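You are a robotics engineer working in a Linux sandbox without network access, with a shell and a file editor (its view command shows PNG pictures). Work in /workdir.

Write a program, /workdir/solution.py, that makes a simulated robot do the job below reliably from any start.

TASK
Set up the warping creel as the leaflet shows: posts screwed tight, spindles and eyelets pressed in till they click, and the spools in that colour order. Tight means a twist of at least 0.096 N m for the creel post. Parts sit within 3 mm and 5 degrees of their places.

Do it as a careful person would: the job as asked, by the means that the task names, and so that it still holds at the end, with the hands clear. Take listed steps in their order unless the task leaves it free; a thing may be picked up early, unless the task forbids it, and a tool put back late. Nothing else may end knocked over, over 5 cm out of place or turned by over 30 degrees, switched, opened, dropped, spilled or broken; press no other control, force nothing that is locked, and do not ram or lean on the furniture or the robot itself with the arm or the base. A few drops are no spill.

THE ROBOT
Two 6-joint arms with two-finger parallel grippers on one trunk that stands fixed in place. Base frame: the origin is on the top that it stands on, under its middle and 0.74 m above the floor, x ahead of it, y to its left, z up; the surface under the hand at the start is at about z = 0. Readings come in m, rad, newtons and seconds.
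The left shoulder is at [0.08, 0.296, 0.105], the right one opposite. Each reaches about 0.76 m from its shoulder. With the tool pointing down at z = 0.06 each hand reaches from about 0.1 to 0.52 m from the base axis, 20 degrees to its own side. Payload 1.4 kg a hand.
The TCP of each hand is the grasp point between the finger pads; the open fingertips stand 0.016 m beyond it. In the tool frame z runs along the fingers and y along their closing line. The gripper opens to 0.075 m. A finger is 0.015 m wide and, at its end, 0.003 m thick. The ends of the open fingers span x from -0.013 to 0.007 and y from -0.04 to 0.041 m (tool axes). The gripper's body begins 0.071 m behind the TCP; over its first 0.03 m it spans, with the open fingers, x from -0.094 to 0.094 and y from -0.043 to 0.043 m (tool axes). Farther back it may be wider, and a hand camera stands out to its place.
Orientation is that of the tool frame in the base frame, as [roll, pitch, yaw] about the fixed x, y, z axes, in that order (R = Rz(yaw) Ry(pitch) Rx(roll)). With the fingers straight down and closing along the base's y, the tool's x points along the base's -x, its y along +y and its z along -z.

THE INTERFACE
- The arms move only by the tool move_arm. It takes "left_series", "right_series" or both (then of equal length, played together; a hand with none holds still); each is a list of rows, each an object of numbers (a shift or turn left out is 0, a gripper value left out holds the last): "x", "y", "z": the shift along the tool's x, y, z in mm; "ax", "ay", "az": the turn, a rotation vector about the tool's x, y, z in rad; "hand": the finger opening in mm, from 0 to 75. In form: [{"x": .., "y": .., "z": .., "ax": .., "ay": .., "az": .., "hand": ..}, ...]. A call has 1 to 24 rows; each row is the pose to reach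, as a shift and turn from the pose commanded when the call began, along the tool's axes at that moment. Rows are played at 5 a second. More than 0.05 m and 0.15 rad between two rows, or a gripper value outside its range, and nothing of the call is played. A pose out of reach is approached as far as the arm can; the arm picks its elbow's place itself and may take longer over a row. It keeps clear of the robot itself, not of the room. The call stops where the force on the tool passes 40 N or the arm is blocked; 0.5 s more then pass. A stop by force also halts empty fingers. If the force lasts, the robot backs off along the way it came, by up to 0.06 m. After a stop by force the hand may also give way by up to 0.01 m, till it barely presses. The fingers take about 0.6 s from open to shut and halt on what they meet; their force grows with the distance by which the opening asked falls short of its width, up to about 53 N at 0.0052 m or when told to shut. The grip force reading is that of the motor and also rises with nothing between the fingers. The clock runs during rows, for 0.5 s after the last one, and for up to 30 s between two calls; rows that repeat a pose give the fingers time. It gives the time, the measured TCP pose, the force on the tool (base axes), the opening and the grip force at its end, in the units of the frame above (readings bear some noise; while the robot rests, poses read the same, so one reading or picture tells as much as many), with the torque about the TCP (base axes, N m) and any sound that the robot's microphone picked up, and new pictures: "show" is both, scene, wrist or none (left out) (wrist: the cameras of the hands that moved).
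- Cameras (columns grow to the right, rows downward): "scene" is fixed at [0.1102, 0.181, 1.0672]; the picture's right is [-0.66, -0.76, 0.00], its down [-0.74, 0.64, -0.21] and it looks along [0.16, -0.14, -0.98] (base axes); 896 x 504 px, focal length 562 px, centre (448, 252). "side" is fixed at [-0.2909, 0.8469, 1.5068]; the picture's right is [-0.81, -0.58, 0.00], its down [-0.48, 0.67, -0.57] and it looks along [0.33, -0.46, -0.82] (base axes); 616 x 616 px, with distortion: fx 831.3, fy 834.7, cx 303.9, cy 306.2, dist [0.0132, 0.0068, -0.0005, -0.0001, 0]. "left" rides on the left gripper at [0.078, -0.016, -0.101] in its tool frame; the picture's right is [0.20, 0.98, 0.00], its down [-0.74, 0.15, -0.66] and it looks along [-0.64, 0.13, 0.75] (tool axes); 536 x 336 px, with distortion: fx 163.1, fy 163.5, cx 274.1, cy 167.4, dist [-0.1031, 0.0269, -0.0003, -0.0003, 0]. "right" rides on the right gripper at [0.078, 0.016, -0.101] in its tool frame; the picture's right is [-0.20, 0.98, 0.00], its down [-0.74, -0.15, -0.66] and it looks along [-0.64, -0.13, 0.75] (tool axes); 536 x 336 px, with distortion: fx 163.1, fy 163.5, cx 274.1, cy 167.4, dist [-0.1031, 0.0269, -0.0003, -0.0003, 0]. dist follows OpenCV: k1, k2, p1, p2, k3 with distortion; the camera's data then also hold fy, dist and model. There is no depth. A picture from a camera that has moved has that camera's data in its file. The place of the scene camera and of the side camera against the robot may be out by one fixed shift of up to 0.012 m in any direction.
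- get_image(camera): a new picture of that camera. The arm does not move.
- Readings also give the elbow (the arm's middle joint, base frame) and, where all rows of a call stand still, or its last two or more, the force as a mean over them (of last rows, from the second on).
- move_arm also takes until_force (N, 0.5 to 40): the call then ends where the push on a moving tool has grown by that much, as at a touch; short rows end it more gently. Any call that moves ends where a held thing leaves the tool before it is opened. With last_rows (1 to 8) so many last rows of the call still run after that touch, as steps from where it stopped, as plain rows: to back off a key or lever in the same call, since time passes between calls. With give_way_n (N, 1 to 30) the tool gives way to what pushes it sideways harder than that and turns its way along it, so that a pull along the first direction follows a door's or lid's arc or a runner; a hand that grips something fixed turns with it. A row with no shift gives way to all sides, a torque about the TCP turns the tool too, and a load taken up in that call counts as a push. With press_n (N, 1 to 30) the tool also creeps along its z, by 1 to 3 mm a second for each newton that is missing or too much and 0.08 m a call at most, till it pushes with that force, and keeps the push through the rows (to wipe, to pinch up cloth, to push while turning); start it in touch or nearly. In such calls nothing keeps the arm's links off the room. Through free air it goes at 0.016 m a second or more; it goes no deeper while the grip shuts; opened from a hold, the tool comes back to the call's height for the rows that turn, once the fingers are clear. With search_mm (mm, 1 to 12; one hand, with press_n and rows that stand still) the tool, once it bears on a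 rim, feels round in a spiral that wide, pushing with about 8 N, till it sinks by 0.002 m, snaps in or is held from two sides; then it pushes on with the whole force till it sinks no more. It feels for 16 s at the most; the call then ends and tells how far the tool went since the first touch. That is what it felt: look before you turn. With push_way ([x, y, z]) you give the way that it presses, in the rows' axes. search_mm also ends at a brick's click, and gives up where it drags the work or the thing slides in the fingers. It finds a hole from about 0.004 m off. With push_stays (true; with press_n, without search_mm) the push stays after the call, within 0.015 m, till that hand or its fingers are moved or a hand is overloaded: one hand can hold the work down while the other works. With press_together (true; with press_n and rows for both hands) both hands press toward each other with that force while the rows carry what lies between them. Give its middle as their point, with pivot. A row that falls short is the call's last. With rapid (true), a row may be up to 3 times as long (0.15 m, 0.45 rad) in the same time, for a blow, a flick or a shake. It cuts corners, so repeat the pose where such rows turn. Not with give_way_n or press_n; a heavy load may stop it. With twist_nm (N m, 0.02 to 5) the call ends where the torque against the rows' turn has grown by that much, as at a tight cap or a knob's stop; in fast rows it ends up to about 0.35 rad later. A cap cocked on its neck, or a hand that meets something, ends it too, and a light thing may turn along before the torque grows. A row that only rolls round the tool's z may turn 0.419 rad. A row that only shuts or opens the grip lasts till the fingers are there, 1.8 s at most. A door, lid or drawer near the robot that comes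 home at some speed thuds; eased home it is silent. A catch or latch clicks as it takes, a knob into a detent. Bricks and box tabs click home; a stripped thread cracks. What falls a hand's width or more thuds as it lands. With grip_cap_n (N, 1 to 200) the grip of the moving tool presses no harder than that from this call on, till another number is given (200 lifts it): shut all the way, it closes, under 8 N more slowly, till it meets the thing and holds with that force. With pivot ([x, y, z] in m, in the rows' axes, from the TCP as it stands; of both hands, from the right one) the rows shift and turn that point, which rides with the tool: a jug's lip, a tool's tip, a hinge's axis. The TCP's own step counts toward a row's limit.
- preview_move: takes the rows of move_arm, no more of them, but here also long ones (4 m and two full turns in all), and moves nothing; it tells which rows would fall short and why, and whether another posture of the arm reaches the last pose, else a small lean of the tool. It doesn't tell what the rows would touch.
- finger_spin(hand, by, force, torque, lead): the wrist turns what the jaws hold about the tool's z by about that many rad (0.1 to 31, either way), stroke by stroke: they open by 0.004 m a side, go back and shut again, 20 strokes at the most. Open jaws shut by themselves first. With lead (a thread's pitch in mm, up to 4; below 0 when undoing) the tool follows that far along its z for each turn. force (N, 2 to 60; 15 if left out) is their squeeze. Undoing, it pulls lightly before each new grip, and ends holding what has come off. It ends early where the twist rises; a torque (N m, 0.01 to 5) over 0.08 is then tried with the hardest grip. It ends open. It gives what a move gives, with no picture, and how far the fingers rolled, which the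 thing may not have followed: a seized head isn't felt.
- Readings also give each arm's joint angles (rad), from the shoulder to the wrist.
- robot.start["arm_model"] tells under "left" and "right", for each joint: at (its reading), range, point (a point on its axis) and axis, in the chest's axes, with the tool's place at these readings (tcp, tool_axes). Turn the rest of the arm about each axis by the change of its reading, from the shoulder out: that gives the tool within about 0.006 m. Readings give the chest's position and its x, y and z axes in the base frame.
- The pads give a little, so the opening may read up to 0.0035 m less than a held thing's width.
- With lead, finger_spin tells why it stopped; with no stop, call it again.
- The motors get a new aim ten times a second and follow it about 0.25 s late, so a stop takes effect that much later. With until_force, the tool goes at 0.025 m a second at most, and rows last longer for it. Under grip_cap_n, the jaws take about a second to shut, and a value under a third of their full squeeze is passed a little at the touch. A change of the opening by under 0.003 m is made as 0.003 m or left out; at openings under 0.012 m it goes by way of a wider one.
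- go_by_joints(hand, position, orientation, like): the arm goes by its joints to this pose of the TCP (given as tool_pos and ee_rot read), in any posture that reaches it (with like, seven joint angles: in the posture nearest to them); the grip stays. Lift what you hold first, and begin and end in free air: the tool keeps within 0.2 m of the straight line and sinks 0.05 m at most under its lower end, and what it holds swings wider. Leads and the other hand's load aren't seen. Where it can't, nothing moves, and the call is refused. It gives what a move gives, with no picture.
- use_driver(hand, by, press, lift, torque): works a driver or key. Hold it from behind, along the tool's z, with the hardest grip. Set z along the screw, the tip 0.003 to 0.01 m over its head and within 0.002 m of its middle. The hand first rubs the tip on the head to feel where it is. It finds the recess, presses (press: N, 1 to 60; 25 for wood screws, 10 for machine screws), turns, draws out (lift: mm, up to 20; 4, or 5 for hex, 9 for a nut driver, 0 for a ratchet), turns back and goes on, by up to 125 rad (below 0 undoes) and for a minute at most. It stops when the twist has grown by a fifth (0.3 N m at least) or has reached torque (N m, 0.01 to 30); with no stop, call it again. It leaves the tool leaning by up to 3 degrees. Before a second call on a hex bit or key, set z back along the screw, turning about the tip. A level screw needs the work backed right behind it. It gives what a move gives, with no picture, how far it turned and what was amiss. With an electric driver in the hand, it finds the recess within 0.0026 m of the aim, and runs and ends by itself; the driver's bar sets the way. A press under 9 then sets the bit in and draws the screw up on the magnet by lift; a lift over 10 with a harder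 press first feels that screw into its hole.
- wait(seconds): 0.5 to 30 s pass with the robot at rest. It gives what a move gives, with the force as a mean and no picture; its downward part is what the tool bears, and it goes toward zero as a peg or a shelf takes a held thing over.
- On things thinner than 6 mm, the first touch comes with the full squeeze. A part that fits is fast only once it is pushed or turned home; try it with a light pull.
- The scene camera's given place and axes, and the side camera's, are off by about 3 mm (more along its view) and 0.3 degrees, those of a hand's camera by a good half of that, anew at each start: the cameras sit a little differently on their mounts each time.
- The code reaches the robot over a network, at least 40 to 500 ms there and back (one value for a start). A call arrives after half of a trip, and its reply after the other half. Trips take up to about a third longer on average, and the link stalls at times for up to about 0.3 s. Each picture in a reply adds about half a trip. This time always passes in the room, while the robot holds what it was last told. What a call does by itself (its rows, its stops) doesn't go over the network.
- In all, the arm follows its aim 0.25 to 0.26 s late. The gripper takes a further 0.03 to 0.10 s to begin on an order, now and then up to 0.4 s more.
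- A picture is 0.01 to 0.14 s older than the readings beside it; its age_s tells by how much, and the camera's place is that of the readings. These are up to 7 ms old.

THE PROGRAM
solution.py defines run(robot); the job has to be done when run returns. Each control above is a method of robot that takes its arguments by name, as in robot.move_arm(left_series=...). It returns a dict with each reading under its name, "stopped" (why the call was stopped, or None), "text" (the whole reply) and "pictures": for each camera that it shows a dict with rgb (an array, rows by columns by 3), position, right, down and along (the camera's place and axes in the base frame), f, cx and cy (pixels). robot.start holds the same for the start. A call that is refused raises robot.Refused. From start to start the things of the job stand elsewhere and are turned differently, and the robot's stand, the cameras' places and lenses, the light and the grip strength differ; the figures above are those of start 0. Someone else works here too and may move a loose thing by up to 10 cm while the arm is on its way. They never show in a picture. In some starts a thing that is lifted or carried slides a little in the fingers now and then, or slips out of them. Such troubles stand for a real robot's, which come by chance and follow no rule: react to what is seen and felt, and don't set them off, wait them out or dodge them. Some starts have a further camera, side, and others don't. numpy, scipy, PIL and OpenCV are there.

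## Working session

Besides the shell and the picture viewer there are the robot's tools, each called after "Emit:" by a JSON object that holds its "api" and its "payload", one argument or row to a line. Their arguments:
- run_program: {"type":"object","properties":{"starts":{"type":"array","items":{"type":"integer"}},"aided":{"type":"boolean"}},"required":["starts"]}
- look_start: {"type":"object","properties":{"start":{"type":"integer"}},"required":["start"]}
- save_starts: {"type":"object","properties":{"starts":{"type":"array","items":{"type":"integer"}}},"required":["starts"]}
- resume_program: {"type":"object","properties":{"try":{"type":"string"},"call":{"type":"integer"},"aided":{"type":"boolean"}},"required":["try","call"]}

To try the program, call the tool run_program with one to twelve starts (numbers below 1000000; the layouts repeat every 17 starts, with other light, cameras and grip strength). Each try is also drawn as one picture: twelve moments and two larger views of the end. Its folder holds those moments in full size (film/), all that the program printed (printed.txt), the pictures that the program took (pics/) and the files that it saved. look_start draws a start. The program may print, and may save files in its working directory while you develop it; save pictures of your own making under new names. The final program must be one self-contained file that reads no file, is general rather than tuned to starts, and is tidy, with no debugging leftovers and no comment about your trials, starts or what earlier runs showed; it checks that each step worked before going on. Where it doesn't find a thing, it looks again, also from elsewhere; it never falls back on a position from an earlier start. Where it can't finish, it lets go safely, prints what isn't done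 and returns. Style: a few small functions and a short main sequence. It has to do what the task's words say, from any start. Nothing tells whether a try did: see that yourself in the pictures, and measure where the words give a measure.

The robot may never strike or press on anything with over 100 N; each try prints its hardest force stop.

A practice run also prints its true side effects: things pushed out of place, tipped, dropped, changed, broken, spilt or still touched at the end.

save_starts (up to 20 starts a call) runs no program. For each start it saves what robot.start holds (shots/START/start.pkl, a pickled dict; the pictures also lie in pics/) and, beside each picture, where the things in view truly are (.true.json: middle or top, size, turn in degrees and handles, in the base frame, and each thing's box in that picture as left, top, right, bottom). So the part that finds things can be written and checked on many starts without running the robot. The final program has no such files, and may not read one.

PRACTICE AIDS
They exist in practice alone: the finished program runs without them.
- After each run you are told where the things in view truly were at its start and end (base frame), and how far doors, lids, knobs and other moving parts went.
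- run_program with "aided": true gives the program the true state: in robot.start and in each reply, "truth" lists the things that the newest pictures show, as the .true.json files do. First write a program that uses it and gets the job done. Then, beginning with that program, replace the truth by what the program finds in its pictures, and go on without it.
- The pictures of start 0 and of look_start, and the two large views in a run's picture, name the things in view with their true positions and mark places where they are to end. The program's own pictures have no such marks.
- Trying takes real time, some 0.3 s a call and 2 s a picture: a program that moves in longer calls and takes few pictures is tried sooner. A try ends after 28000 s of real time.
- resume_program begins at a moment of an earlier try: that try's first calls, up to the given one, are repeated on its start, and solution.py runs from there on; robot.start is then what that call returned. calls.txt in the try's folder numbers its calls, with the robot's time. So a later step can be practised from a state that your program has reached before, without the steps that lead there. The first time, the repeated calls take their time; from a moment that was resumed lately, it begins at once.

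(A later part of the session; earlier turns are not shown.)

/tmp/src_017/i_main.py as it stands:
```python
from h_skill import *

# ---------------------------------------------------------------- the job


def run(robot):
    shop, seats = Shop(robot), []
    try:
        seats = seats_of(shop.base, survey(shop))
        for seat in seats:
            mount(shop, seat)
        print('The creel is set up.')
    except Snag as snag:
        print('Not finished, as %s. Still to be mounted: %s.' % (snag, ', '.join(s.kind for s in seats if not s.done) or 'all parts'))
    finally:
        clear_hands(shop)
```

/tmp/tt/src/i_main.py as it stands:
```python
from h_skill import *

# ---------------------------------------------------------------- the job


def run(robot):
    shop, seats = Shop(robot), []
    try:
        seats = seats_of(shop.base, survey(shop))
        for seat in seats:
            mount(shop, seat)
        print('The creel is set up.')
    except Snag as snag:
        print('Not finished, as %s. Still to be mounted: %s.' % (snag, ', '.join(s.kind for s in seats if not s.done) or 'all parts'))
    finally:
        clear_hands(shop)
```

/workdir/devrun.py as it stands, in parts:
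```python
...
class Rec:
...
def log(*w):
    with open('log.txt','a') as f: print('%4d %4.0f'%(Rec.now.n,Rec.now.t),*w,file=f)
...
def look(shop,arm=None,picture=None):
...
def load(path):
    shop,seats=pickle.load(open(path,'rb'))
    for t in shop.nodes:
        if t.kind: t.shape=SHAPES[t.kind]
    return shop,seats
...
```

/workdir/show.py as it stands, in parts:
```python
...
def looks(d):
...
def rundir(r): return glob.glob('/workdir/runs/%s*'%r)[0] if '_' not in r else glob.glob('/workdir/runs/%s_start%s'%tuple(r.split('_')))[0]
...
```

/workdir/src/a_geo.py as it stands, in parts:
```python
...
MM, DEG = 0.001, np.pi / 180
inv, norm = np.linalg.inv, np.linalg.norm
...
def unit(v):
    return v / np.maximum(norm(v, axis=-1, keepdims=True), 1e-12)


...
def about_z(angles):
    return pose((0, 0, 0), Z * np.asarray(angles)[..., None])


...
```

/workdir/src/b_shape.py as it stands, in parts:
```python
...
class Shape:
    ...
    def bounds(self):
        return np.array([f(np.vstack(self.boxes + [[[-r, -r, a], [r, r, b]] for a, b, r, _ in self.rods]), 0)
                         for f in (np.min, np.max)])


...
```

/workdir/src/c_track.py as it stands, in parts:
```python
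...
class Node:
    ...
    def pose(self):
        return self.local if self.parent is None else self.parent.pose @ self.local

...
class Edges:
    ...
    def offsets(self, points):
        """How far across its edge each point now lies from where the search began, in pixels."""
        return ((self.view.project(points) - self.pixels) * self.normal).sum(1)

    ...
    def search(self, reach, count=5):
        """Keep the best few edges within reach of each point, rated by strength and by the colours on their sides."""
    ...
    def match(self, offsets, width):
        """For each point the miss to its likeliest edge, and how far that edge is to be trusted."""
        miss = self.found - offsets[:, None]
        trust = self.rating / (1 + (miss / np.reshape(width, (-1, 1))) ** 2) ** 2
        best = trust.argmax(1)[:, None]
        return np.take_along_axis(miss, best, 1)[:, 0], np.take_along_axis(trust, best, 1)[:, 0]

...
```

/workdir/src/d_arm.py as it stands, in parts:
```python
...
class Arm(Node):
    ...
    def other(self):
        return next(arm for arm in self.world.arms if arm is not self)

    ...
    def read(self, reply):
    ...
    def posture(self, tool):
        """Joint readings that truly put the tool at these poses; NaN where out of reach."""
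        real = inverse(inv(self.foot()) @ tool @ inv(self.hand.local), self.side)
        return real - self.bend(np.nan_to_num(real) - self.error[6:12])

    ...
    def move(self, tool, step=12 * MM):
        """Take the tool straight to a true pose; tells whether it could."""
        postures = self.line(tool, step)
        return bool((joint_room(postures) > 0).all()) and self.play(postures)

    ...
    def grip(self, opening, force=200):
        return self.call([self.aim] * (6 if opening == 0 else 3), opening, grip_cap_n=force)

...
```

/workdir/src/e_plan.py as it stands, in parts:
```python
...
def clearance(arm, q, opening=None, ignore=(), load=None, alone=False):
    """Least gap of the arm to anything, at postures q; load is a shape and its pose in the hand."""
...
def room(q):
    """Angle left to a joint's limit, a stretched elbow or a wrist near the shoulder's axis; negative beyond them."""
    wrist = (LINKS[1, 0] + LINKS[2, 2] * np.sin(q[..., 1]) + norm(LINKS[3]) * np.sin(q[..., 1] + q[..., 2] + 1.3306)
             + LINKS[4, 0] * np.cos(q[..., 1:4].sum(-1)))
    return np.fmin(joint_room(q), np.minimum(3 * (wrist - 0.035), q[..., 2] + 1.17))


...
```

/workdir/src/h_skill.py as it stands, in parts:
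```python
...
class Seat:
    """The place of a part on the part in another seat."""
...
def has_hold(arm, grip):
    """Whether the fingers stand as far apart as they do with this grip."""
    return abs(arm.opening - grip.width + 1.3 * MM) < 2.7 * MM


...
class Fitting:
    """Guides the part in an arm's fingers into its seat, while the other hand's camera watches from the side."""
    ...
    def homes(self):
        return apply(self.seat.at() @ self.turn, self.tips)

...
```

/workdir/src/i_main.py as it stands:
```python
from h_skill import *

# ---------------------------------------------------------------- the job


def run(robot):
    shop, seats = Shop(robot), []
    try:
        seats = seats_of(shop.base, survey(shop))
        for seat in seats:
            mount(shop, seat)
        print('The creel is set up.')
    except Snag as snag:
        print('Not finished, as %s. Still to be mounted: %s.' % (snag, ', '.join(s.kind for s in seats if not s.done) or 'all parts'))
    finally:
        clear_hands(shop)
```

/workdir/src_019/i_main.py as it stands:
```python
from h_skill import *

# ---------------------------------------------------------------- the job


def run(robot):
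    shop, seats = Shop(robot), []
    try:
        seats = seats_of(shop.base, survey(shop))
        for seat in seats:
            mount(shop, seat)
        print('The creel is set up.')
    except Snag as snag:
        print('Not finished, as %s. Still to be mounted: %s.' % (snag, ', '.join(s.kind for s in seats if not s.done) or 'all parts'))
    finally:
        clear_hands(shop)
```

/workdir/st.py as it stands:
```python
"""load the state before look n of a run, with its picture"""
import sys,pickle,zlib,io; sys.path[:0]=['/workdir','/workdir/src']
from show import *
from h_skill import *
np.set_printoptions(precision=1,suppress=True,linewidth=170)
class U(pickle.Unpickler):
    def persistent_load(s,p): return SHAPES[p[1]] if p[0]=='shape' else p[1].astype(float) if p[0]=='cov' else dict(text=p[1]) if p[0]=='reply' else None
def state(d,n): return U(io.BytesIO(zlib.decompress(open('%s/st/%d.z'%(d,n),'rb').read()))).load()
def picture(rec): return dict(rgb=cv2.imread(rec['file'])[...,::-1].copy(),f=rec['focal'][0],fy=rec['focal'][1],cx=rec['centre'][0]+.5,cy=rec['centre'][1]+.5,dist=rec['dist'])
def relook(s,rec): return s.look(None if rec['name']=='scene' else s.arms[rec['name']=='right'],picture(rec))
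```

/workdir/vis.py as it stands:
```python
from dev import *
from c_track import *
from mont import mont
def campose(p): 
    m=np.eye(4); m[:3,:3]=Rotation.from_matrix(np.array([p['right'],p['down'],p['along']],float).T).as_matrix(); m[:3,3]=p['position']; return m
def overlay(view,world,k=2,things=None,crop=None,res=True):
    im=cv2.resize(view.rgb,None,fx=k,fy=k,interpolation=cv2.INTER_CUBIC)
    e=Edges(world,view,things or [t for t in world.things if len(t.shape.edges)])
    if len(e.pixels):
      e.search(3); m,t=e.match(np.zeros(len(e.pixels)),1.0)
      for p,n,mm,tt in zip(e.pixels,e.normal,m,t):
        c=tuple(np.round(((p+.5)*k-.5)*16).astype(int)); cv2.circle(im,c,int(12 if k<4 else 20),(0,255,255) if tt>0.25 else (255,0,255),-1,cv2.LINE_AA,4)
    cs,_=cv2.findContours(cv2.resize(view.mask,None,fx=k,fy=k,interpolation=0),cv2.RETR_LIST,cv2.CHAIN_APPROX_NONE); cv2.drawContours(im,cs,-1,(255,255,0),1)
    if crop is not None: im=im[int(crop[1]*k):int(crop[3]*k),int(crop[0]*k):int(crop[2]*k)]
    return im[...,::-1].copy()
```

```bash
cd /workdir; sed -n 1,120p src/c_track.py
```

```text
from b_shape import *

# ---------------------------------------------------------------- the model of the work place


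def spread(*values):
    """Standard deviations of a pose: three in mm, three in degrees."""
    return np.array(values) * np.repeat([MM, DEG], 3)


class Node:
    """A pose, given against a parent, whose uncertainty the world keeps; a thing if it has a kind."""

    def __init__(self, world, local=None, sigma=(0,) * 6, parent=None, kind=None):
        self.world, self.parent, self.kind, self.shape = world, parent, kind, SHAPES.get(kind)
        self.known, self.local, self.trust, self.tries = local is not None, np.eye(4) if local is None else local, 0, 0
        self.slots = world.enrol(self, sigma)

    @property
    def pose(self):
        return self.local if self.parent is None else self.parent.pose @ self.local

    def shift(self, step):
        self.local = self.local @ pose(step[:3], step[3:])

    def sensitivity(self):
        """Twist of the node, in its own axes, for each of its unknowns."""
        return np.eye(6)

    def lineage(self):
        return [self] + (self.parent.lineage() if self.parent else [])

    def place(self, where, sigma, parent=None, axes=None):
        """Start anew at this pose in the world, now riding on parent; sigma holds about the frame axes."""
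        self.parent, self.local = parent, where if parent is None else inv(parent.pose) @ where
        self.known, self.trust = True, 0
        self.world.forget(self, 0, np.zeros(6))
        self.world.doubt(self, sigma, where if axes is None else axes)


class World:
    """All nodes, with one covariance of their errors: a Kalman filter that is fed with edges from pictures."""

    def __init__(self):
        self.nodes, self.cov = [], np.zeros((0, 0))

    @property
    def things(self):
        return [node for node in self.nodes if node.shape and node.known]

    @property
    def seen(self):
        return [thing for thing in self.things if thing.shape.seen]

    def enrol(self, node, sigma):
        start, n = len(self.cov), len(sigma)
        self.nodes.append(node)
        self.cov = np.pad(self.cov, (0, n))
        self.cov[start:, start:] = np.diag(np.square(sigma))
        return np.arange(start, start + n)

    def forget(self, node, keep, sigma):
        """Scale what is known of a node's error by keep and add fresh doubt."""
        self.cov[node.slots] *= keep
        self.cov[:, node.slots] *= keep
        self.cov[node.slots, node.slots] += np.square(sigma)

    def doubt(self, node, sigma, axes):
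        """Add doubt about a node's pose that holds along and about the axes of a frame."""
        m = inv(node.pose) @ axes
        turn = m[:3, :3]
        root = np.block([[turn, np.cross(m[:3, 3], turn.T).T], [np.zeros((3, 3)), turn]]) * sigma
        self.cov[np.ix_(node.slots, node.slots)] += root @ root.T

    def jacobian(self, node, points, directions):
        """How far points fixed to a node move along the directions, for each unknown."""
        rows = np.zeros((len(points), len(self.cov)))
        for link in node.lineage() if node else []:
            m = link.pose
            moment = np.cross(points - m[:3, 3], directions)
            rows[:, link.slots] = np.hstack([directions @ m[:3, :3], moment @ m[:3, :3]]) @ link.sensitivity()
        return rows

    def shift(self, step):
        for node in self.nodes:
            node.shift(step[node.slots])

    def cast(self, eye, rays, skin=0.0):
        """Distance and colour of the first thing that each ray meets."""
        with np.errstate(divide='ignore'):
            depth = np.where(rays[:, 2] < 0, -(eye[2] + skin) / rays[:, 2], np.inf)
        colour = np.where(depth < 0.9, COLOUR['table'], COLOUR['unknown'])
        for thing in self.seen:
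            m = thing.pose
            start, ways = (eye - m[:3, 3]) @ m[:3, :3], rays @ m[:3, :3]
            entry = thing.shape.entry(start, ways, skin)
            nearer = entry < depth
            steel = start[2] + entry[nearer] * ways[nearer, 2] < thing.shape.steel_below
            colour[nearer], depth[nearer] = np.where(steel, COLOUR['steel'], thing.shape.colour), entry[nearer]
        return depth, colour

    def state(self):
        return self.cov.copy(), [(node, dict(vars(node))) for node in self.nodes]

    def restore(self, state):
        self.cov = state[0].copy()
        for node, values in state[1]:
            vars(node).update(values)

    def descend(self, view, things, moved, widths):
        """From a first step on, move all nodes till the edges of the things lie on those in the view."""
        after = self.cov
        self.shift(moved)
        for width in widths:
            edges = Edges(self, view.follow(), things).search(int(2.5 * width + 1))
            for _ in range(4):
                points = edges.points()
                miss, trust = edges.match(edges.offsets(points), width)
                rows, weight = edges.jacobian(points), trust * edges.share / max(0.6 * width, 0.5) ** 2
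                information = rows.T @ (rows * weight[:, None])
```

```bash
cd /workdir; cat > lab.py <<'E'
"""dev only: experiments from a recorded state"""
from devrun import *
import devrun
class U(pickle.Unpickler):
    def persistent_load(s,p): return SHAPES[p[1]] if p[0]=='shape' else p[1].astype(float) if p[0]=='cov' else dict(text=p[1]) if p[0]=='reply' else None
def wake(robot,run,n):
    shop=U(io.BytesIO(zlib.decompress(open('/workdir/runs/%s/st/%d.z'%(run,n),'rb').read()))).load()
    shop.robot=Rec(robot); shop.robot.n=n-1
    for a in shop.arms: a.robot=shop.robot
    r=shop.robot.wait(seconds=0.5)
    for a in shop.arms: a.read(r)
    return shop
def eyelet_seat(shop):
    arm=next(a for a in shop.arms if a.held); rail=Seat('rail',None,(0,0,0),part=shop['rail'])
    return arm,min((Seat('eyelet',rail,(x,0,RAIL_HEIGHT)) for x in ROW),key=lambda s:norm(s.at()[:3,3]-arm.held.pose[:3,3]))
def true_eyelet(shop,arm):
    r=shop.robot.get_image(camera=arm.other.side); T=r['truth']
    E=[t for t in T if t['name']=='guide eyelet']
    if not E: return None
    u=min(E,key=lambda u:norm(u['centre']-arm.held.pose[:3,3]))
    R=[t['centre'] for t in T if t['name']=='guide rail']
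    return (np.array(u['centre'])*1000).round(),u['tilt'],(np.array(R[0])*1000).round() if R else None
def tilt_in(f,aside,sign=1,tilt=15*DEG,a0=-3,a1=3,h1=-5,h2=-6):
    arm=f.arm; home=f.homes()[0]+Z*f.grip.entry; upright=f.seat.at()@f.turn@inv(f.part.local)
    d=unit(np.cross(Z,upright[:3,1])); d*=np.sign(d@upright[:3,2])*sign; e=np.cross(Z,d)
    def at(a,h,t): return pose(home+(a*MM+aside[0])*d+aside[1]*e+h*MM*Z,e*t)@pose(-f.homes()[0])@upright
    def off():
        o=f.offsets()[0]; return np.array([o@d,o@e,o[2]-f.grip.entry])/MM
    out=[]
    ok=arm.move(at(a0,12,tilt),5*MM) and arm.move(at(a0,4,tilt),3*MM); out.append(off())
    for a,h,t in ((a0,h1,tilt),(a1,h2,tilt),(a1*.6,h2-1,tilt/2),(a1*.3,-8,0)):
        ok=ok and arm.move(at(a,h,t),2*MM); out.append(off())
    return ok,out,lambda:arm.move(at(0,0,0),3*MM) and arm.move(at(0,12,0),4*MM)
def grid(robot,run,n,cases,**kw):
    shop=wake(robot,run,n); arm,seat=eyelet_seat(shop); f=Fitting(arm,seat)
    f.look(1); f.look(.3); log('start',f.offsets()/MM,true_eyelet(shop,arm),arm.hand.pose[:3,2])
    for aside,o in cases:
        ok,out,back=tilt_in(f,np.array(aside)*MM,**o); t=true_eyelet(shop,arm)
        log(aside,o,ok,*[x for x in out],t)
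        back()
        if not has_hold(arm,f.grip): log('lost'); break
        f.look(.3)
E
cat > solution.py <<'E'
import sys; sys.path[:0]=['/workdir']
import lab
def run(robot):
    lab.grid(robot,'022_start52',725,[((a,b),{}) for a,b in ((0,0),(0,2),(0,-2),(2,0),(-2,0),(0,4),(0,-4),(4,0),(-4,0),(2,2),(-2,-2),(2,-2),(-2,2),(0,3),(0,-3))])
E
ls runs/022_start52/st | sort -n | awk '$1+0>715 && $1+0<735' | tr '\n' ' '; sed -n 722,727p runs/022_start52/calls.txt | cut -c1-120
```

```text
717.z 721.z 725.z 726.z 728.z 729.z 732.z 733.z 722 1595.8 s move_arm
723 1597.1 s move_arm
724 1599.4 s move_arm
725 1599.5 s get_image
726 1599.9 s get_image
727 1602.1 s move_arm
```

Emit:
{"api": "resume_program", "payload": {
  "try": "022_start52",
  "call": 724,
  "aided": true
}}

```text
start 52: the program ran to its end; ended at 1662 s after 81 calls; force stops 0; side effects: cr eye is still touched; picture: runs/023_start52/film.png
truly, at the start (base frame, m): warp spool middle [0.343, -0.179, 0.044], turned 102.0 degrees; warp spool middle [0.293, -0.036, 0.044], turned 129.0 degrees; warp spool middle [0.418, 0.044, 0.036], turned -88.0 degrees; warp spool middle [0.267, -0.155, 0.044], turned -90.0 degrees; guide rail middle [0.307, 0.576, 0.018], turned 0.0 degrees; creel spindle middle [0.401, 0.505, 0.019], turned -44.0 degrees; creel spindle middle [0.095, 0.441, 0.011], turned 98.0 degrees; creel spindle middle [0.308, 0.641, 0.016], turned 54.0 degrees; creel spindle middle [0.43, 0.35, 0.011], turned -58.0 degrees; creel post middle [0.352, 0.44, 0.104], turned -90.0 degrees; creel post middle [0.352, 0.51, 0.104], turned -90.0 degrees; guide eyelet middle [0.215, -0.042, 0.018], turned 70.0 degrees; guide eyelet middle [0.182, -0.087, 0.025], turned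 -90.0 degrees; guide eyelet middle [0.218, -0.082, 0.018], turned -156.0 degrees; guide eyelet middle [0.177, -0.011, 0.02], turned -34.0 degrees; towel middle [0.411, -0.362, 0.02], its own corners [[0.465, -0.448, 0.001], [0.46, -0.35, 0.001], [0.372, -0.295, 0.001], [0.344, -0.366, 0.001]], 17% lying open
truly, at the end (base frame, m): warp spool middle [0.292, 0.298, 0.075], turned -147.0 degrees; warp spool middle [0.29, 0.233, 0.075], turned 54.0 degrees; warp spool middle [0.291, 0.167, 0.075], turned -98.0 degrees; warp spool middle [0.29, 0.101, 0.075], turned -81.0 degrees; guide rail middle [0.291, 0.201, 0.193], turned -90.0 degrees; creel spindle middle [0.29, 0.101, 0.072], turned 179.0 degrees; creel spindle middle [0.291, 0.233, 0.072], turned -116.0 degrees; creel spindle middle [0.291, 0.167, 0.072], turned -173.0 degrees; creel spindle middle [0.292, 0.299, 0.072], turned 107.0 degrees; creel post middle [0.29, 0.058, 0.109], turned -157.0 degrees; creel post middle [0.292, 0.342, 0.109], turned -95.0 degrees; guide eyelet middle [0.214, -0.042, 0.018], turned 153.0 degrees; guide eyelet middle [0.182, -0.087, 0.025], turned -90.0 degrees; guide eyelet middle [0.292, 0.297, 0.223], turned -172.0 degrees; guide eyelet middle [0.176, -0.011, 0.02], turned -35.0 degrees; creel base middle [0.291, 0.2, 0.017], turned -91.0 degrees
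```

```bash
cd /workdir; cat runs/023_start52/log.txt | sed -E 's/array//g; s/  +/ /g' | cut -c1-250
```

```text
 730 1600 start [[-3.5 -0. 34.3]] (([288., 299., 236.]), 2, ([292., 201., 193.])) [ 0.3 0.9 -0.2]
 731 1600 (0, 0) {} False [-3. 1.7 20.3] [-3. 1.7 20.3] [-3. 1.7 20.3] [-3. 1.7 20.3] [-3. 1.7 20.3] (([288., 299., 236.]), 2, ([292., 201., 193.]))
 736 1606 (0, 2) {} False [-0.8 0.2 10.3] [-0.8 0.2 10.3] [-0.8 0.2 10.3] [-0.8 0.2 10.3] [-0.8 0.2 10.3] (([291., 299., 226.]), 3, ([292., 201., 193.]))
 741 1610 (0, -2) {} False [-1. 1.5 13.1] [-1. 1.5 13.1] [-1. 1.5 13.1] [-1. 1.5 13.1] [-1. 1.5 13.1] (([290., 300., 229.]), 4, ([292., 201., 193.]))
 746 1614 (2, 0) {} False [-1.7 -0.5 16. ] [-1.7 -0.5 16. ] [-1.7 -0.5 16. ] [-1.7 -0.5 16. ] [-1.7 -0.5 16. ] (([291., 298., 232.]), 4, ([292., 201., 193.]))
 751 1618 (-2, 0) {} False [ 0.3 1. 12.3] [ 0.3 1. 12.3] [ 0.3 1. 12.3] [ 0.3 1. 12.3] [ 0.3 1. 12.3] (([292., 301., 228.]), 4, ([292., 201., 193.]))
 756 1622 (0, 4) {} False [-2.5 -1.6 7.2] [-2.5 -1.6 7.2] [-2.5 -1.6 7.2] [-2.5 -1.6 7.2] [-2.5 -1.6 7.2] (([292., 298., 224.]), 5, ([292., 201., 193.]))
 761 1625 (0, -4) {} False [-0.4 4.1 10.7] [-0.4 4.1 10.7] [-0.4 4.1 10.7] [-0.4 4.1 10.7] [-0.4 4.1 10.7] (([290., 303., 226.]), 4, ([292., 201., 193.]))
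 766 1629 (4, 0) {} False [-0.5 -2.1 10.7] [-0.5 -2.1 10.7] [-0.5 -2.1 10.7] [-0.5 -2.1 10.7] [-0.5 -2.1 10.7] (([293., 298., 226.]), 5, ([292., 201., 193.]))
 771 1633 (-4, 0) {} False [ 3.4 0.8 13.5] [ 3.4 0.8 13.5] [ 3.4 0.8 13.5] [ 3.4 0.8 13.5] [ 3.4 0.8 13.5] (([295., 302., 229.]), 5, ([292., 201., 193.]))
 776 1637 (2, 2) {} False [-4.4 0.8 8.7] [-4.4 0.8 8.7] [-4.4 0.8 8.7] [-4.4 0.8 8.7] [-4.4 0.8 8.7] (([288., 298., 224.]), 5, ([291., 200., 193.]))
 781 1641 (-2, -2) {} False [ 1.3 2.4 13.3] [ 1.3 2.4 13.3] [ 1.3 2.4 13.3] [ 1.3 2.4 13.3] [ 1.3 2.4 13.3] (([292., 302., 229.]), 5, ([291., 200., 193.]))
 786 1645 (2, -2) {} False [-2. -2.6 13.9] [-2. -2.6 13.9] [-2. -2.6 13.9] [-2. -2.6 13.9] [-2. -2.6 13.9] (([291., 296., 229.]), 5, ([291., 200., 193.]))
 791 1649 (-2, 2) {} False [ 1.4 -0.7 13.3] [ 1.4 -0.7 13.3] [ 1.4 -0.7 13.3] [ 1.4 -0.7 13.3] [ 1.4 -0.7 13.3] (([293., 299., 229.]), 5, ([291., 200., 193.]))
 796 1653 (0, 3) {} False [-2. 3.1 13.5] [-2. 3.1 13.5] [-2. 3.1 13.5] [-2. 3.1 13.5] [-2. 3.1 13.5] (([288., 301., 229.]), 5, ([291., 200., 193.]))
 801 1657 (0, -3) {} False [-0.9 5. 14.5] [-0.9 5. 14.5] [-0.9 5. 14.5] [-0.9 5. 14.5] [-0.9 5. 14.5] (([289., 303., 230.]), 5, ([291., 200., 193.]))
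```

```bash
cd /workdir; export OMP_NUM_THREADS=1; cat > t6.py <<'E'
from st import *
H={'022_52':(725,854,976,1046),'022_53':(777,889,954,1051),'022_56':(690,786,880,991,1073,1171,1216,1287),'022_57':(744,835,881,949),'022_59':(681,730,800,840)}
for run,ns in H.items():
  for n in ns:
    shop=state(rundir(run),n)
    arm=next(a for a in shop.arms if a.held); rail=Seat('rail',None,(0,0,0),part=shop['rail'])
    seat=min((Seat('eyelet',rail,(x,0,RAIL_HEIGHT)) for x in ROW),key=lambda s:norm(s.at()[:3,3]-arm.held.pose[:3,3]))
    f=Fitting(arm,seat); home=f.homes()[0]+Z*f.grip.entry; up=f.seat.at()@f.turn@inv(f.part.local)
    d0=unit(np.cross(Z,up[:3,1])); d0*=np.sign(d0@up[:3,2]); s=''
    for k in range(8):
        d=about_z(k*np.pi/4)[:3,:3]@d0
        q=arm.posture(np.array([pose(home+h*Z,np.cross(Z,d)*12*DEG)@pose(-f.homes()[0])@up for h in (-.005,.008)]))
        r=room(q).min(); g=clearance(arm,np.nan_to_num(q[:1]),ignore=[arm.held],alone=True)[0]
        s+=' %5.2f/%3.0f'%(r,g/MM)
    print(run,n,arm.side[0],'%4.1f'%up[2,2],'%.2f'%room(arm.q),s)
E
python t6.py
```

```text
022_52 725 r -0.2 0.89  -1.00/ 26 -1.00/ 17  0.28/  6  0.58/  6  0.60/  7  0.64/  6  0.65/  6  0.19/  6
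022_52 854 r  0.0 0.40  -1.00/ 11 -1.00/  3  0.39/  2  0.41/  2  0.43/  1  0.40/ -0  0.41/  2  0.29/  3
022_52 976 r -0.1 0.86   0.55/  3  0.64/  2  0.88/  2  0.92/  3  0.78/  0  0.90/ -2  0.98/  2  0.74/  2
022_52 1046 l -0.2 0.24   0.27/  5  0.22/  4  0.18/  4  0.18/  5  0.21/  7  0.25/  5  0.29/  4  0.30/  4
022_53 777 l -0.7 0.13   0.11/  7  0.21/  5  0.27/  5  0.33/  4  0.28/  2  0.11/  1  0.01/  5  0.01/  5
022_53 889 r -0.3 0.15  -1.00/ 45 -1.00/ 42 -1.00/  4  0.49/  5  0.51/  7  0.58/  5  0.60/  4 -0.07/  3
022_53 954 l -0.3 0.41   0.57/  5  0.51/  3  0.48/  3  0.32/  4  0.23/  6  0.23/  4  0.34/  3  0.50/  3
022_53 1051 r -0.3 0.46  -1.00/  4 -1.00/ 39  0.37/  3  0.33/  4  0.34/  6  0.41/  4  0.53/  3  0.50/  3
022_56 690 l  0.0 0.31   0.35/  4  0.36/  3  0.29/  2  0.12/  1  0.05/  3  0.11/  1  0.27/  2  0.31/  3
022_56 786 l  0.0 0.25   0.35/  5  0.36/  4  0.28/  3  0.11/  2  0.04/  4  0.10/  2  0.26/  3  0.31/  4
022_56 880 l -0.1 0.27   0.45/  4  0.44/  3  0.31/  3  0.21/  3  0.19/ -8  0.17/ -8  0.22/  3  0.35/  3
022_56 991 l -0.6 0.25   0.21/  7  0.10/  5  0.10/  4  0.21/  5  0.39/  6  0.52/  5  0.50/  4  0.37/  5
022_56 1073 l -0.2 0.23   0.42/  4  0.37/  2  0.34/  2  0.34/  3  0.28/  4  0.26/  3  0.34/  2  0.45/  2
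022_56 1171 l  0.0 0.24   0.24/  4  0.22/  3  0.19/  2  0.10/  1  0.04/  2  0.10/  1  0.20/  2  0.23/  3
022_56 1216 l -0.6 0.26   0.20/  7  0.36/  6  0.45/  5  0.46/  5  0.38/  7  0.21/  5  0.10/  5  0.10/  6
022_56 1287 l -0.0 0.22   0.36/  5  0.33/  3  0.23/  3  0.03/  3 -0.38/  2  0.02/  1  0.19/  3  0.28/  3
022_57 744 l -0.1 0.17   0.49/  4  0.44/  3  0.41/  3  0.27/  1  0.22/-10  0.30/-11  0.41/  0  0.51/  3
022_57 835 l -0.1 0.34   0.43/  6  0.38/  5  0.35/  5  0.25/  6  0.18/  3  0.25/  0  0.29/  5  0.41/  5
022_57 881 l -0.9 0.04  -0.13/ 12 -0.07/ 10  0.09/  8  0.26/  8  0.34/ 10  0.28/  8  0.11/  8 -0.05/ 10
022_57 949 r  0.0 0.87   0.89/  6  0.92/  4  0.89/  4  0.61/  1  0.49/ -1  0.63/  1  0.86/  4  0.86/  4
022_59 681 r -0.4 0.11  -1.00/ 41 -1.00/ 38 -1.00/ 32  0.22/  4  0.22/  6  0.30/  4  0.45/  4  0.25/  4
022_59 730 r -0.5 0.93  -0.00/  5 -1.00/ 43  0.00/  3  0.39/  3  0.39/  5  0.49/  3  0.66/  3  0.39/  3
022_59 800 r -0.0 0.27   0.38/  3  0.31/  2  0.24/  2  0.25/  1  0.07/  2  0.25/  1  0.28/  2  0.36/  2
022_59 840 r -0.6 0.35   0.02/  7  0.26/  6  0.45/  5  0.49/  5  0.34/  7  0.08/  5 -0.11/  5 -0.14/  6
```

```bash
cd /workdir; python - <<'E'
s=open('lab.py').read()
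s=s.replace("def tilt_in(f,aside,sign=1,","def tilt_in(f,aside,k=4,").replace("d*=np.sign(d@upright[:3,2])*sign;","d=about_z(k*np.pi/4)[:3,:3]@d*np.sign(d@upright[:3,2]);")
s=s.replace("log(aside,o,ok,*[x for x in out],t)","log(aside,o,ok,*[x for x in out],'TRUE',*(t or ()))")
open('lab.py','w').write(s)
E
cat > solution.py <<'E'
import sys; sys.path[:0]=['/workdir']
import lab
def run(robot):
    lab.grid(robot,'022_start52',725,[((a,b),dict(tilt=.21)) for a,b in ((0,0),(0,2),(0,-2),(2,0),(-2,0),(0,4),(0,-4),(4,0),(-4,0),(2,2),(-2,-2),(2,-2),(-2,2),(0,3),(0,-3))])
E
```

```text
(no output)
```

Emit:
{"api": "resume_program", "payload": {
  "try": "022_start52",
  "call": 724,
  "aided": true
}}

```text
start 52: the program ran to its end; ended at 1783 s after 171 calls; force stops 0; side effects: cr eye is still touched; picture: runs/024_start52/film.png
truly, at the start (base frame, m): warp spool middle [0.343, -0.179, 0.044], turned 102.0 degrees; warp spool middle [0.293, -0.036, 0.044], turned 129.0 degrees; warp spool middle [0.418, 0.044, 0.036], turned -88.0 degrees; warp spool middle [0.267, -0.155, 0.044], turned -90.0 degrees; guide rail middle [0.307, 0.576, 0.018], turned 0.0 degrees; creel spindle middle [0.401, 0.505, 0.019], turned -44.0 degrees; creel spindle middle [0.095, 0.441, 0.011], turned 98.0 degrees; creel spindle middle [0.308, 0.641, 0.016], turned 54.0 degrees; creel spindle middle [0.43, 0.35, 0.011], turned -58.0 degrees; creel post middle [0.352, 0.44, 0.104], turned -90.0 degrees; creel post middle [0.352, 0.51, 0.104], turned -90.0 degrees; guide eyelet middle [0.215, -0.042, 0.018], turned 70.0 degrees; guide eyelet middle [0.182, -0.087, 0.025], turned -90.0 degrees; guide eyelet middle [0.218, -0.082, 0.018], turned -156.0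 degrees; guide eyelet middle [0.177, -0.011, 0.02], turned -34.0 degrees; towel middle [0.411, -0.362, 0.02], its own corners [[0.465, -0.448, 0.001], [0.46, -0.35, 0.001], [0.372, -0.295, 0.001], [0.344, -0.366, 0.001]], 17% lying open
truly, at the end (base frame, m): warp spool middle [0.291, 0.298, 0.075], turned -147.0 degrees; warp spool middle [0.29, 0.233, 0.075], turned 54.0 degrees; warp spool middle [0.291, 0.167, 0.075], turned -98.0 degrees; warp spool middle [0.29, 0.101, 0.075], turned -81.0 degrees; guide rail middle [0.29, 0.2, 0.193], turned -90.0 degrees; creel spindle middle [0.29, 0.101, 0.072], turned 179.0 degrees; creel spindle middle [0.291, 0.233, 0.072], turned -115.0 degrees; creel spindle middle [0.29, 0.167, 0.072], turned -173.0 degrees; creel spindle middle [0.291, 0.299, 0.072], turned 107.0 degrees; creel post middle [0.29, 0.058, 0.109], turned -157.0 degrees; creel post middle [0.292, 0.342, 0.109], turned -95.0 degrees; guide eyelet middle [0.214, -0.042, 0.018], turned 153.0 degrees; guide eyelet middle [0.182, -0.087, 0.025], turned -90.0 degrees; guide eyelet middle [0.289, 0.302, 0.229], turned -173.0 degrees; guide eyelet middle [0.176, -0.011, 0.02], turned -35.0 degrees; creel base middle [0.291, 0.2, 0.017], turned -90.0 degrees
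```

```bash
cd /workdir; cat runs/024_start52/log.txt | sed -E 's/array//g; s/  +/ /g' | cut -c1-250
```

```text
 730 1600 start [[-3.5 -0. 34.3]] (([288., 299., 236.]), 2, ([292., 201., 193.])) [ 0.3 0.9 -0.2]
 737 1611 (0, 0) {'tilt': 0.21} True [-1.6 -0.1 5.8] [-2.8 0.2 -0.9] [ 0. 0. -5.] [ 1.5 -0.1 -6.5] [ 0.4 1.5 -7.2] TRUE [291. 298. 208.] 3 [290. 199. 193.]
 748 1624 (0, 2) {'tilt': 0.21} True [-4.3 -0. 0.8] [-4.8 -0.5 0.5] [ 0.2 -1.4 -0.1] [ 1.2 -0.3 -2.2] [-0.2 2. -3.2] TRUE [291. 298. 212.] 3 [290. 199. 193.]
 759 1636 (0, -2) {'tilt': 0.21} True [-4.5 -4.4 2. ] [-4.9 -4.5 1.7] [-0.5 -5. 1.8] [ 0. -3.6 2.1] [ 2.6 -3. 2. ] TRUE [286. 301. 216.] 3 [290. 200. 193.]
 770 1648 (2, 0) {'tilt': 0.21} True [-1.5 -1.7 0.2] [-2.5 -1.6 0.2] [ 0.2 -1.8 0.4] [ 1.7 -1.7 0. ] [4.2 0.7 1.9] TRUE [287. 296. 216.] 3 [290. 200. 193.]
 781 1660 (-2, 0) {'tilt': 0.21} True [-5.5 -2.5 0.9] [-6.7 -2.3 0.7] [-1. -2.4 -0.5] [-0.3 0.2 -0.9] [-1.2 0.6 -7.9] TRUE [292. 300. 207.] 4 [290. 201. 193.]
 792 1672 (0, 4) {'tilt': 0.21} True [-4. 1.6 1. ] [-4.6 1.4 1. ] [-0.2 0.2 -2.8] [-0.3 1. -5.9] [-0.1 1.3 -7. ] TRUE [292. 298. 208.] 4 [290. 199. 193.]
 796 1676 unfitted look right
 803 1684 (0, -4) {'tilt': 0.21} True [-2.5 0.4 -5.4] [-3.1 0.3 -6. ] [-1.2 -1.2 -6. ] [ 0.9 -1.7 -6.6] [-0.1 -0.7 -7.5] TRUE [291. 300. 208.] 4 [290. 200. 193.]
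 814 1696 (4, 0) {'tilt': 0.21} True [-0.1 -1.7 0.7] [-0.5 -1.8 -0.2] [ 1.8 -0.3 0.5] [ 3.2 -0.2 1. ] [4.8 0.4 1. ] TRUE [286. 297. 216.] 3 [290. 200. 193.]
 825 1708 (-4, 0) {'tilt': 0.21} True [-6.5 -0.8 1.2] [-7.4 -1. 0.3] [-2.3 -1.5 -0.3] [-1. -0.4 -1.1] [-1.6 0.8 -5. ] TRUE [292. 300. 210.] 4 [291. 201. 193.]
 836 1719 (2, 2) {'tilt': 0.21} True [-2.3 -1.1 -0.2] [-1.9 0.4 -6.9] [ 0. -0.4 -5.8] [ 1.3 -1.5 -7.4] [ 1.6 -0.8 -7.9] TRUE [291. 298. 207.] 4 [290. 199. 193.]
 840 1723 unfitted look right
 847 1732 (-2, -2) {'tilt': 0.21} True [-4.9 -3. 0.8] [-5.7 -2.9 0.3] [-3. -4.3 0.9] [-0.8 -3. 0.8] [-0.5 -2.9 1.4] TRUE [290. 302. 216.] 3 [290. 200. 193.]
 858 1744 (2, -2) {'tilt': 0.21} True [-2.3 -4.3 1. ] [-2.8 -4.2 0.5] [ 1. -4. 0.7] [ 3.8 -2.5 1.2] [ 3.9 -3. 0.8] TRUE [286. 300. 216.] 4 [290. 200. 193.]
 869 1756 (-2, 2) {'tilt': 0.21} True [-6. 0.2 0.3] [-6.6 -0.3 0.2] [-0.7 -0.9 -5.4] [ 0.1 0.9 -5.8] [ 0.1 1.2 -8.4] TRUE [291. 299. 207.] 5 [290. 199. 193.]
 880 1767 (0, 3) {'tilt': 0.21} True [-4.3 0.6 -0.3] [-4.8 0.5 -0.3] [ 0.2 0.4 -7.2] [ 1.2 0. -8.1] [ 0.5 0.8 -8.5] TRUE [291. 298. 207.] 5 [290. 199. 193.]
 891 1780 (0, -3) {'tilt': 0.21} True [-3.6 -4.5 0.8] [-4.2 -4.3 0.3] [-0.5 -5.1 0.5] [ 1.5 -4. 1.3] [ 1.5 -3.7 1.7] TRUE [287. 302. 216.] 5 [290. 200. 193.]
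```

```bash
cd /workdir; export OMP_NUM_THREADS=1; cat > t7.py <<'E'
"""each plan / snag with the nearest true part"""
from show import *
import re
for run in sys.argv[2:]:
    d=rundir(run); L=looks(d); kind=sys.argv[1]; last=None
    for l in open(d+'/log.txt'):
        m=re.match(r' *(\d+) +\d+ +locate %s \[(.*?)\] \[(.*?)\] (.*)'%kind,l)
        if m: last=m
        if last and (re.search(r'SNAG.*(grasp|missed|round|made out)',l) and kind in l or re.search(r' %s \[.*merit'%kind,l)):
            n=int(last[1]); T=[r for r in L if r['n']<=n and r['truth']]; R=T[-1]
            B=[t for r in T for t in r['truth'] if t['name']=='creel base'][-1]; b=[t[1] for t in R['things'] if t[0]=='base'][0]
            off=(b[:3,3]-B['centre'])*[1,1,0]
            m2=re.search(r' %s \[(.*?)\] (.*?) \['%kind,l)
            ax=np.array(last[3].split(),float); p=np.array(last[2].split(),float)/1000+ax*SHAPES[kind].bounds.mean(0)[2]
            if m2: p=np.array(m2[1].split(),float)/1000
            U=[t for r in T[-6:][::-1] for t in r['truth'] if kind in t['name'] and 'board' not in t['name']]
            if not U: continue
            u=min(U,key=lambda u:round(norm(u['centre']+off-p),3))
            print(run,l[:4],(p*1000).round().astype(int),ax,last[4],'| err',((p-off-u['centre'])*1000).round().astype(int),'tilt',u['tilt'],'yaw',u['yaw'],'|',m2[2]+' rest'*('rest' in l) if m2 else l[10:].strip())
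E
python t7.py eyelet 022_52 022_53 022_56 022_57 | cut -c1-170
```

```text
022_52  714 [224 -73  17] [0.9 0.4 0. ] 24 0.57 | err [ 0  0 -1] tilt 90 yaw 114.0 | right merit 9.2
022_52  813 [184  -6  17] [-1.   0.1  0.1] 14 0.44 | err [ 1 -1 -3] tilt 77 yaw -35.0 | SNAG the eyelet cannot be grasped
022_52  817 [188 -82  39] [ 0.  0. -1.] 26 0.59 | err [ 0  0 14] tilt 0 yaw -90.0 | SNAG the eyelet cannot be grasped
022_52  822 [221 -37  17] [-0.3 -0.9  0. ] 18 0.47 | err [ 0  0 -1] tilt 90 yaw 153.0 | left merit 0.7 rest
022_52  844 [274 -74  19] [ 0.9 -0.4 -0.2] 20 0.49 | err [-1  0  1] tilt 90 yaw -113.0 | right merit 13.7
022_52  946 [176 137  12] [-0.8  0.6 -0.3] 24 0.51 | err [ 2 -1  2] tilt 90 yaw 54.0 | left merit 10.5 rest
022_52  963 [141 119   9] [0.9 0.5 0.1] 22 0.52 | err [ 1  1 -1] tilt 90 yaw -61.0 | right merit 13.9
022_52 1016 [ 76 127  10] [ 1.  -0.1  0.2] 22 0.48 | err [1 1 1] tilt 90 yaw -101.0 | left merit 14.1
022_52 1025 [190 -80  39] [ 0. -0. -1.] 13 0.37 | err [ 1  1 14] tilt 0 yaw -90.0 | SNAG the eyelet cannot be grasped
022_52 1029 [189 -82  39] [ 0.  0. -1.] 22 0.56 | err [ 1  0 14] tilt 0 yaw -90.0 | SNAG the eyelet cannot be grasped
022_52 1035 [ 75 127   9] [ 1.  -0.2  0.1] 26 0.58 | err [0 1 0] tilt 90 yaw -101.0 | left merit 13.9
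022_52 1130 [189 -82  39] [ 0. -0. -1.] 24 0.56 | err [ 0  0 14] tilt 0 yaw -90.0 | SNAG the eyelet cannot be grasped
022_52 1134 [183  -5  17] [-0.9  0.3  0.2] 20 0.51 | err [ 0  1 -3] tilt 77 yaw -35.0 | SNAG the eyelet cannot be grasped
022_53  713 [212 -30  11] [ 0.8 -0.5 -0.4] 5 0.45 | err [ 2 -1  1] tilt 90 yaw -1.0 | right merit 8.0 rest
022_53  718 [ 423 -309   13] [ 0.8 -0.5 -0.4] 5 0.45 | err [154 -67  -5] tilt 90 yaw -12.0 | SNAG the fingers missed the eyelet
022_53  724 [ 237 -178   25] [-0.5  0.7 -0.5] 9 0.56 | err [ 3 -2  0] tilt 0 yaw -90.0 | left merit 13.5
022_53  736 [ 236 -178   39] [ 0.7  0.4 -0.7] 9 0.42 | err [ 2 -2 14] tilt 0 yaw -90.0 | left merit 0.7 rest
022_53  760 [ 332 -139   17] [0. 0. 1.] 0 0.00 | err [2 1 0] tilt 74 yaw -134.0 | left merit 14.1
022_53  859 [ 273 -243   20] [-1.   0.   0.1] 5 0.40 | err [3 1 2] tilt 90 yaw -12.0 | right merit 4.9 rest
022_53  877 [ 280 -328    9] [0.8 0.6 0.1] 0 0.00 | err [ 2 -1  0] tilt 74 yaw 112.0 | right merit 14.0
022_53  928 [291 -95  21] [0. 0. 1.] 0 0.00 | err [-5  0  3] tilt 90 yaw -106.0 | left merit 5.8 rest
022_53  935 [  76 -620   -1] [0. 0. 1.] 0 0.00 | err [-220 -524  -19] tilt 90 yaw -106.0 | SNAG the fingers missed the eyelet
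022_53  941 [208 244  10] [0.7 0.5 0.6] 8 0.55 | err [-1 -1  0] tilt 90 yaw -174.0 | left merit 13.6
022_53 1039 [296 -95  17] [ 0.6 -0.7  0.4] 10 0.55 | err [0 0 0] tilt 90 yaw -104.0 | right merit 13.9
022_53 1103 [237 178   9] [ 0.5 -0.8 -0.3] 5 0.43 | err [-1 -1  0] tilt 90 yaw -22.0 | left merit 14.3
022_56  657 [275 114   9] [-1.   0.2 -0.1] 8 0.30 | err [ 0 -1 -1] tilt 90 yaw 159.0 | right merit 4.6 rest
022_56  678 [365  24  19] [ 0.6  0.8 -0.1] 19 0.43 | err [-1 -1  2] tilt 90 yaw -34.0 | left merit 13.8
022_56  772 [333 -15  17] [-0.2 -1.  -0. ] 25 0.63 | err [ 0 -1 -1] tilt 90 yaw -14.0 | left merit 13.7
022_56  869 [233 378  10] [-0.1  1.  -0.1] 28 0.63 | err [0 1 1] tilt 90 yaw -171.0 | left merit 13.9
022_56  961 [232 107   9] [0.9 0.3 0.2] 15 0.44 | err [ 1 -1 -1] tilt 90 yaw -166.0 | left merit 7.7 rest
022_56  978 [206 150   9] [0.1 1.  0.1] 25 0.56 | err [-2  1  0] tilt 74 yaw -41.0 | left merit 14.0
022_56 1061 [294  33  18] [-0.2 -1.   0.1] 21 0.50 | err [ 1 -1  0] tilt 90 yaw -11.0 | left merit 14.0
022_56 1159 [218 392   9] [-0.4  0.9 -0. ] 31 0.64 | err [0 0 0] tilt 90 yaw -161.0 | left merit 13.8
022_56 1203 [441 359   9] [ 0.4 -0.9  0.2] 32 0.68 | err [0 0 0] tilt 74 yaw 78.0 | left merit 14.1
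022_56 1275 [443 423   9] [ 0.6 -0.8 -0. ] 26 0.61 | err [-1  1  0] tilt 74 yaw -163.0 | left merit 13.7
022_56 1390 [316 179  45] [-0.8  0.6 -0.1] 23 0.48 | err [-2 -1  2] tilt 90 yaw 48.0 | SNAG the eyelet cannot be grasped
022_57  710 [206 143  20] [0.1 0.9 0.5] 11 0.39 | err [ 0 -1 -1] tilt 96 yaw -118.0 | left merit 5.5 rest
022_57  728 [ 583 -306    9] [-0.7  0.7  0.1] 7 0.44 | err [ 258 -264   -9] tilt 90 yaw -132.0 | SNAG the eyelet cannot be grasped
022_57  732 [182 208  10] [-0.9  0.1  0.4] 6 0.41 | err [0 0 1] tilt 74 yaw 152.0 | left merit 14.1
022_57  823 [254  34  18] [0. 0. 1.] 5 0.36 | err [1 0 0] tilt 90 yaw -116.0 | left merit 13.3
022_57  867 [224 -30  25] [-0.7  0.6  0.4] 10 0.37 | err [ 3 -1  0] tilt 0 yaw -57.0 | left merit 13.8
022_57  938 [327 -43  20] [-0.7  0.7 -0.2] 20 0.40 | err [ 2 -1  2] tilt 90 yaw -132.0 | right merit 13.8
```

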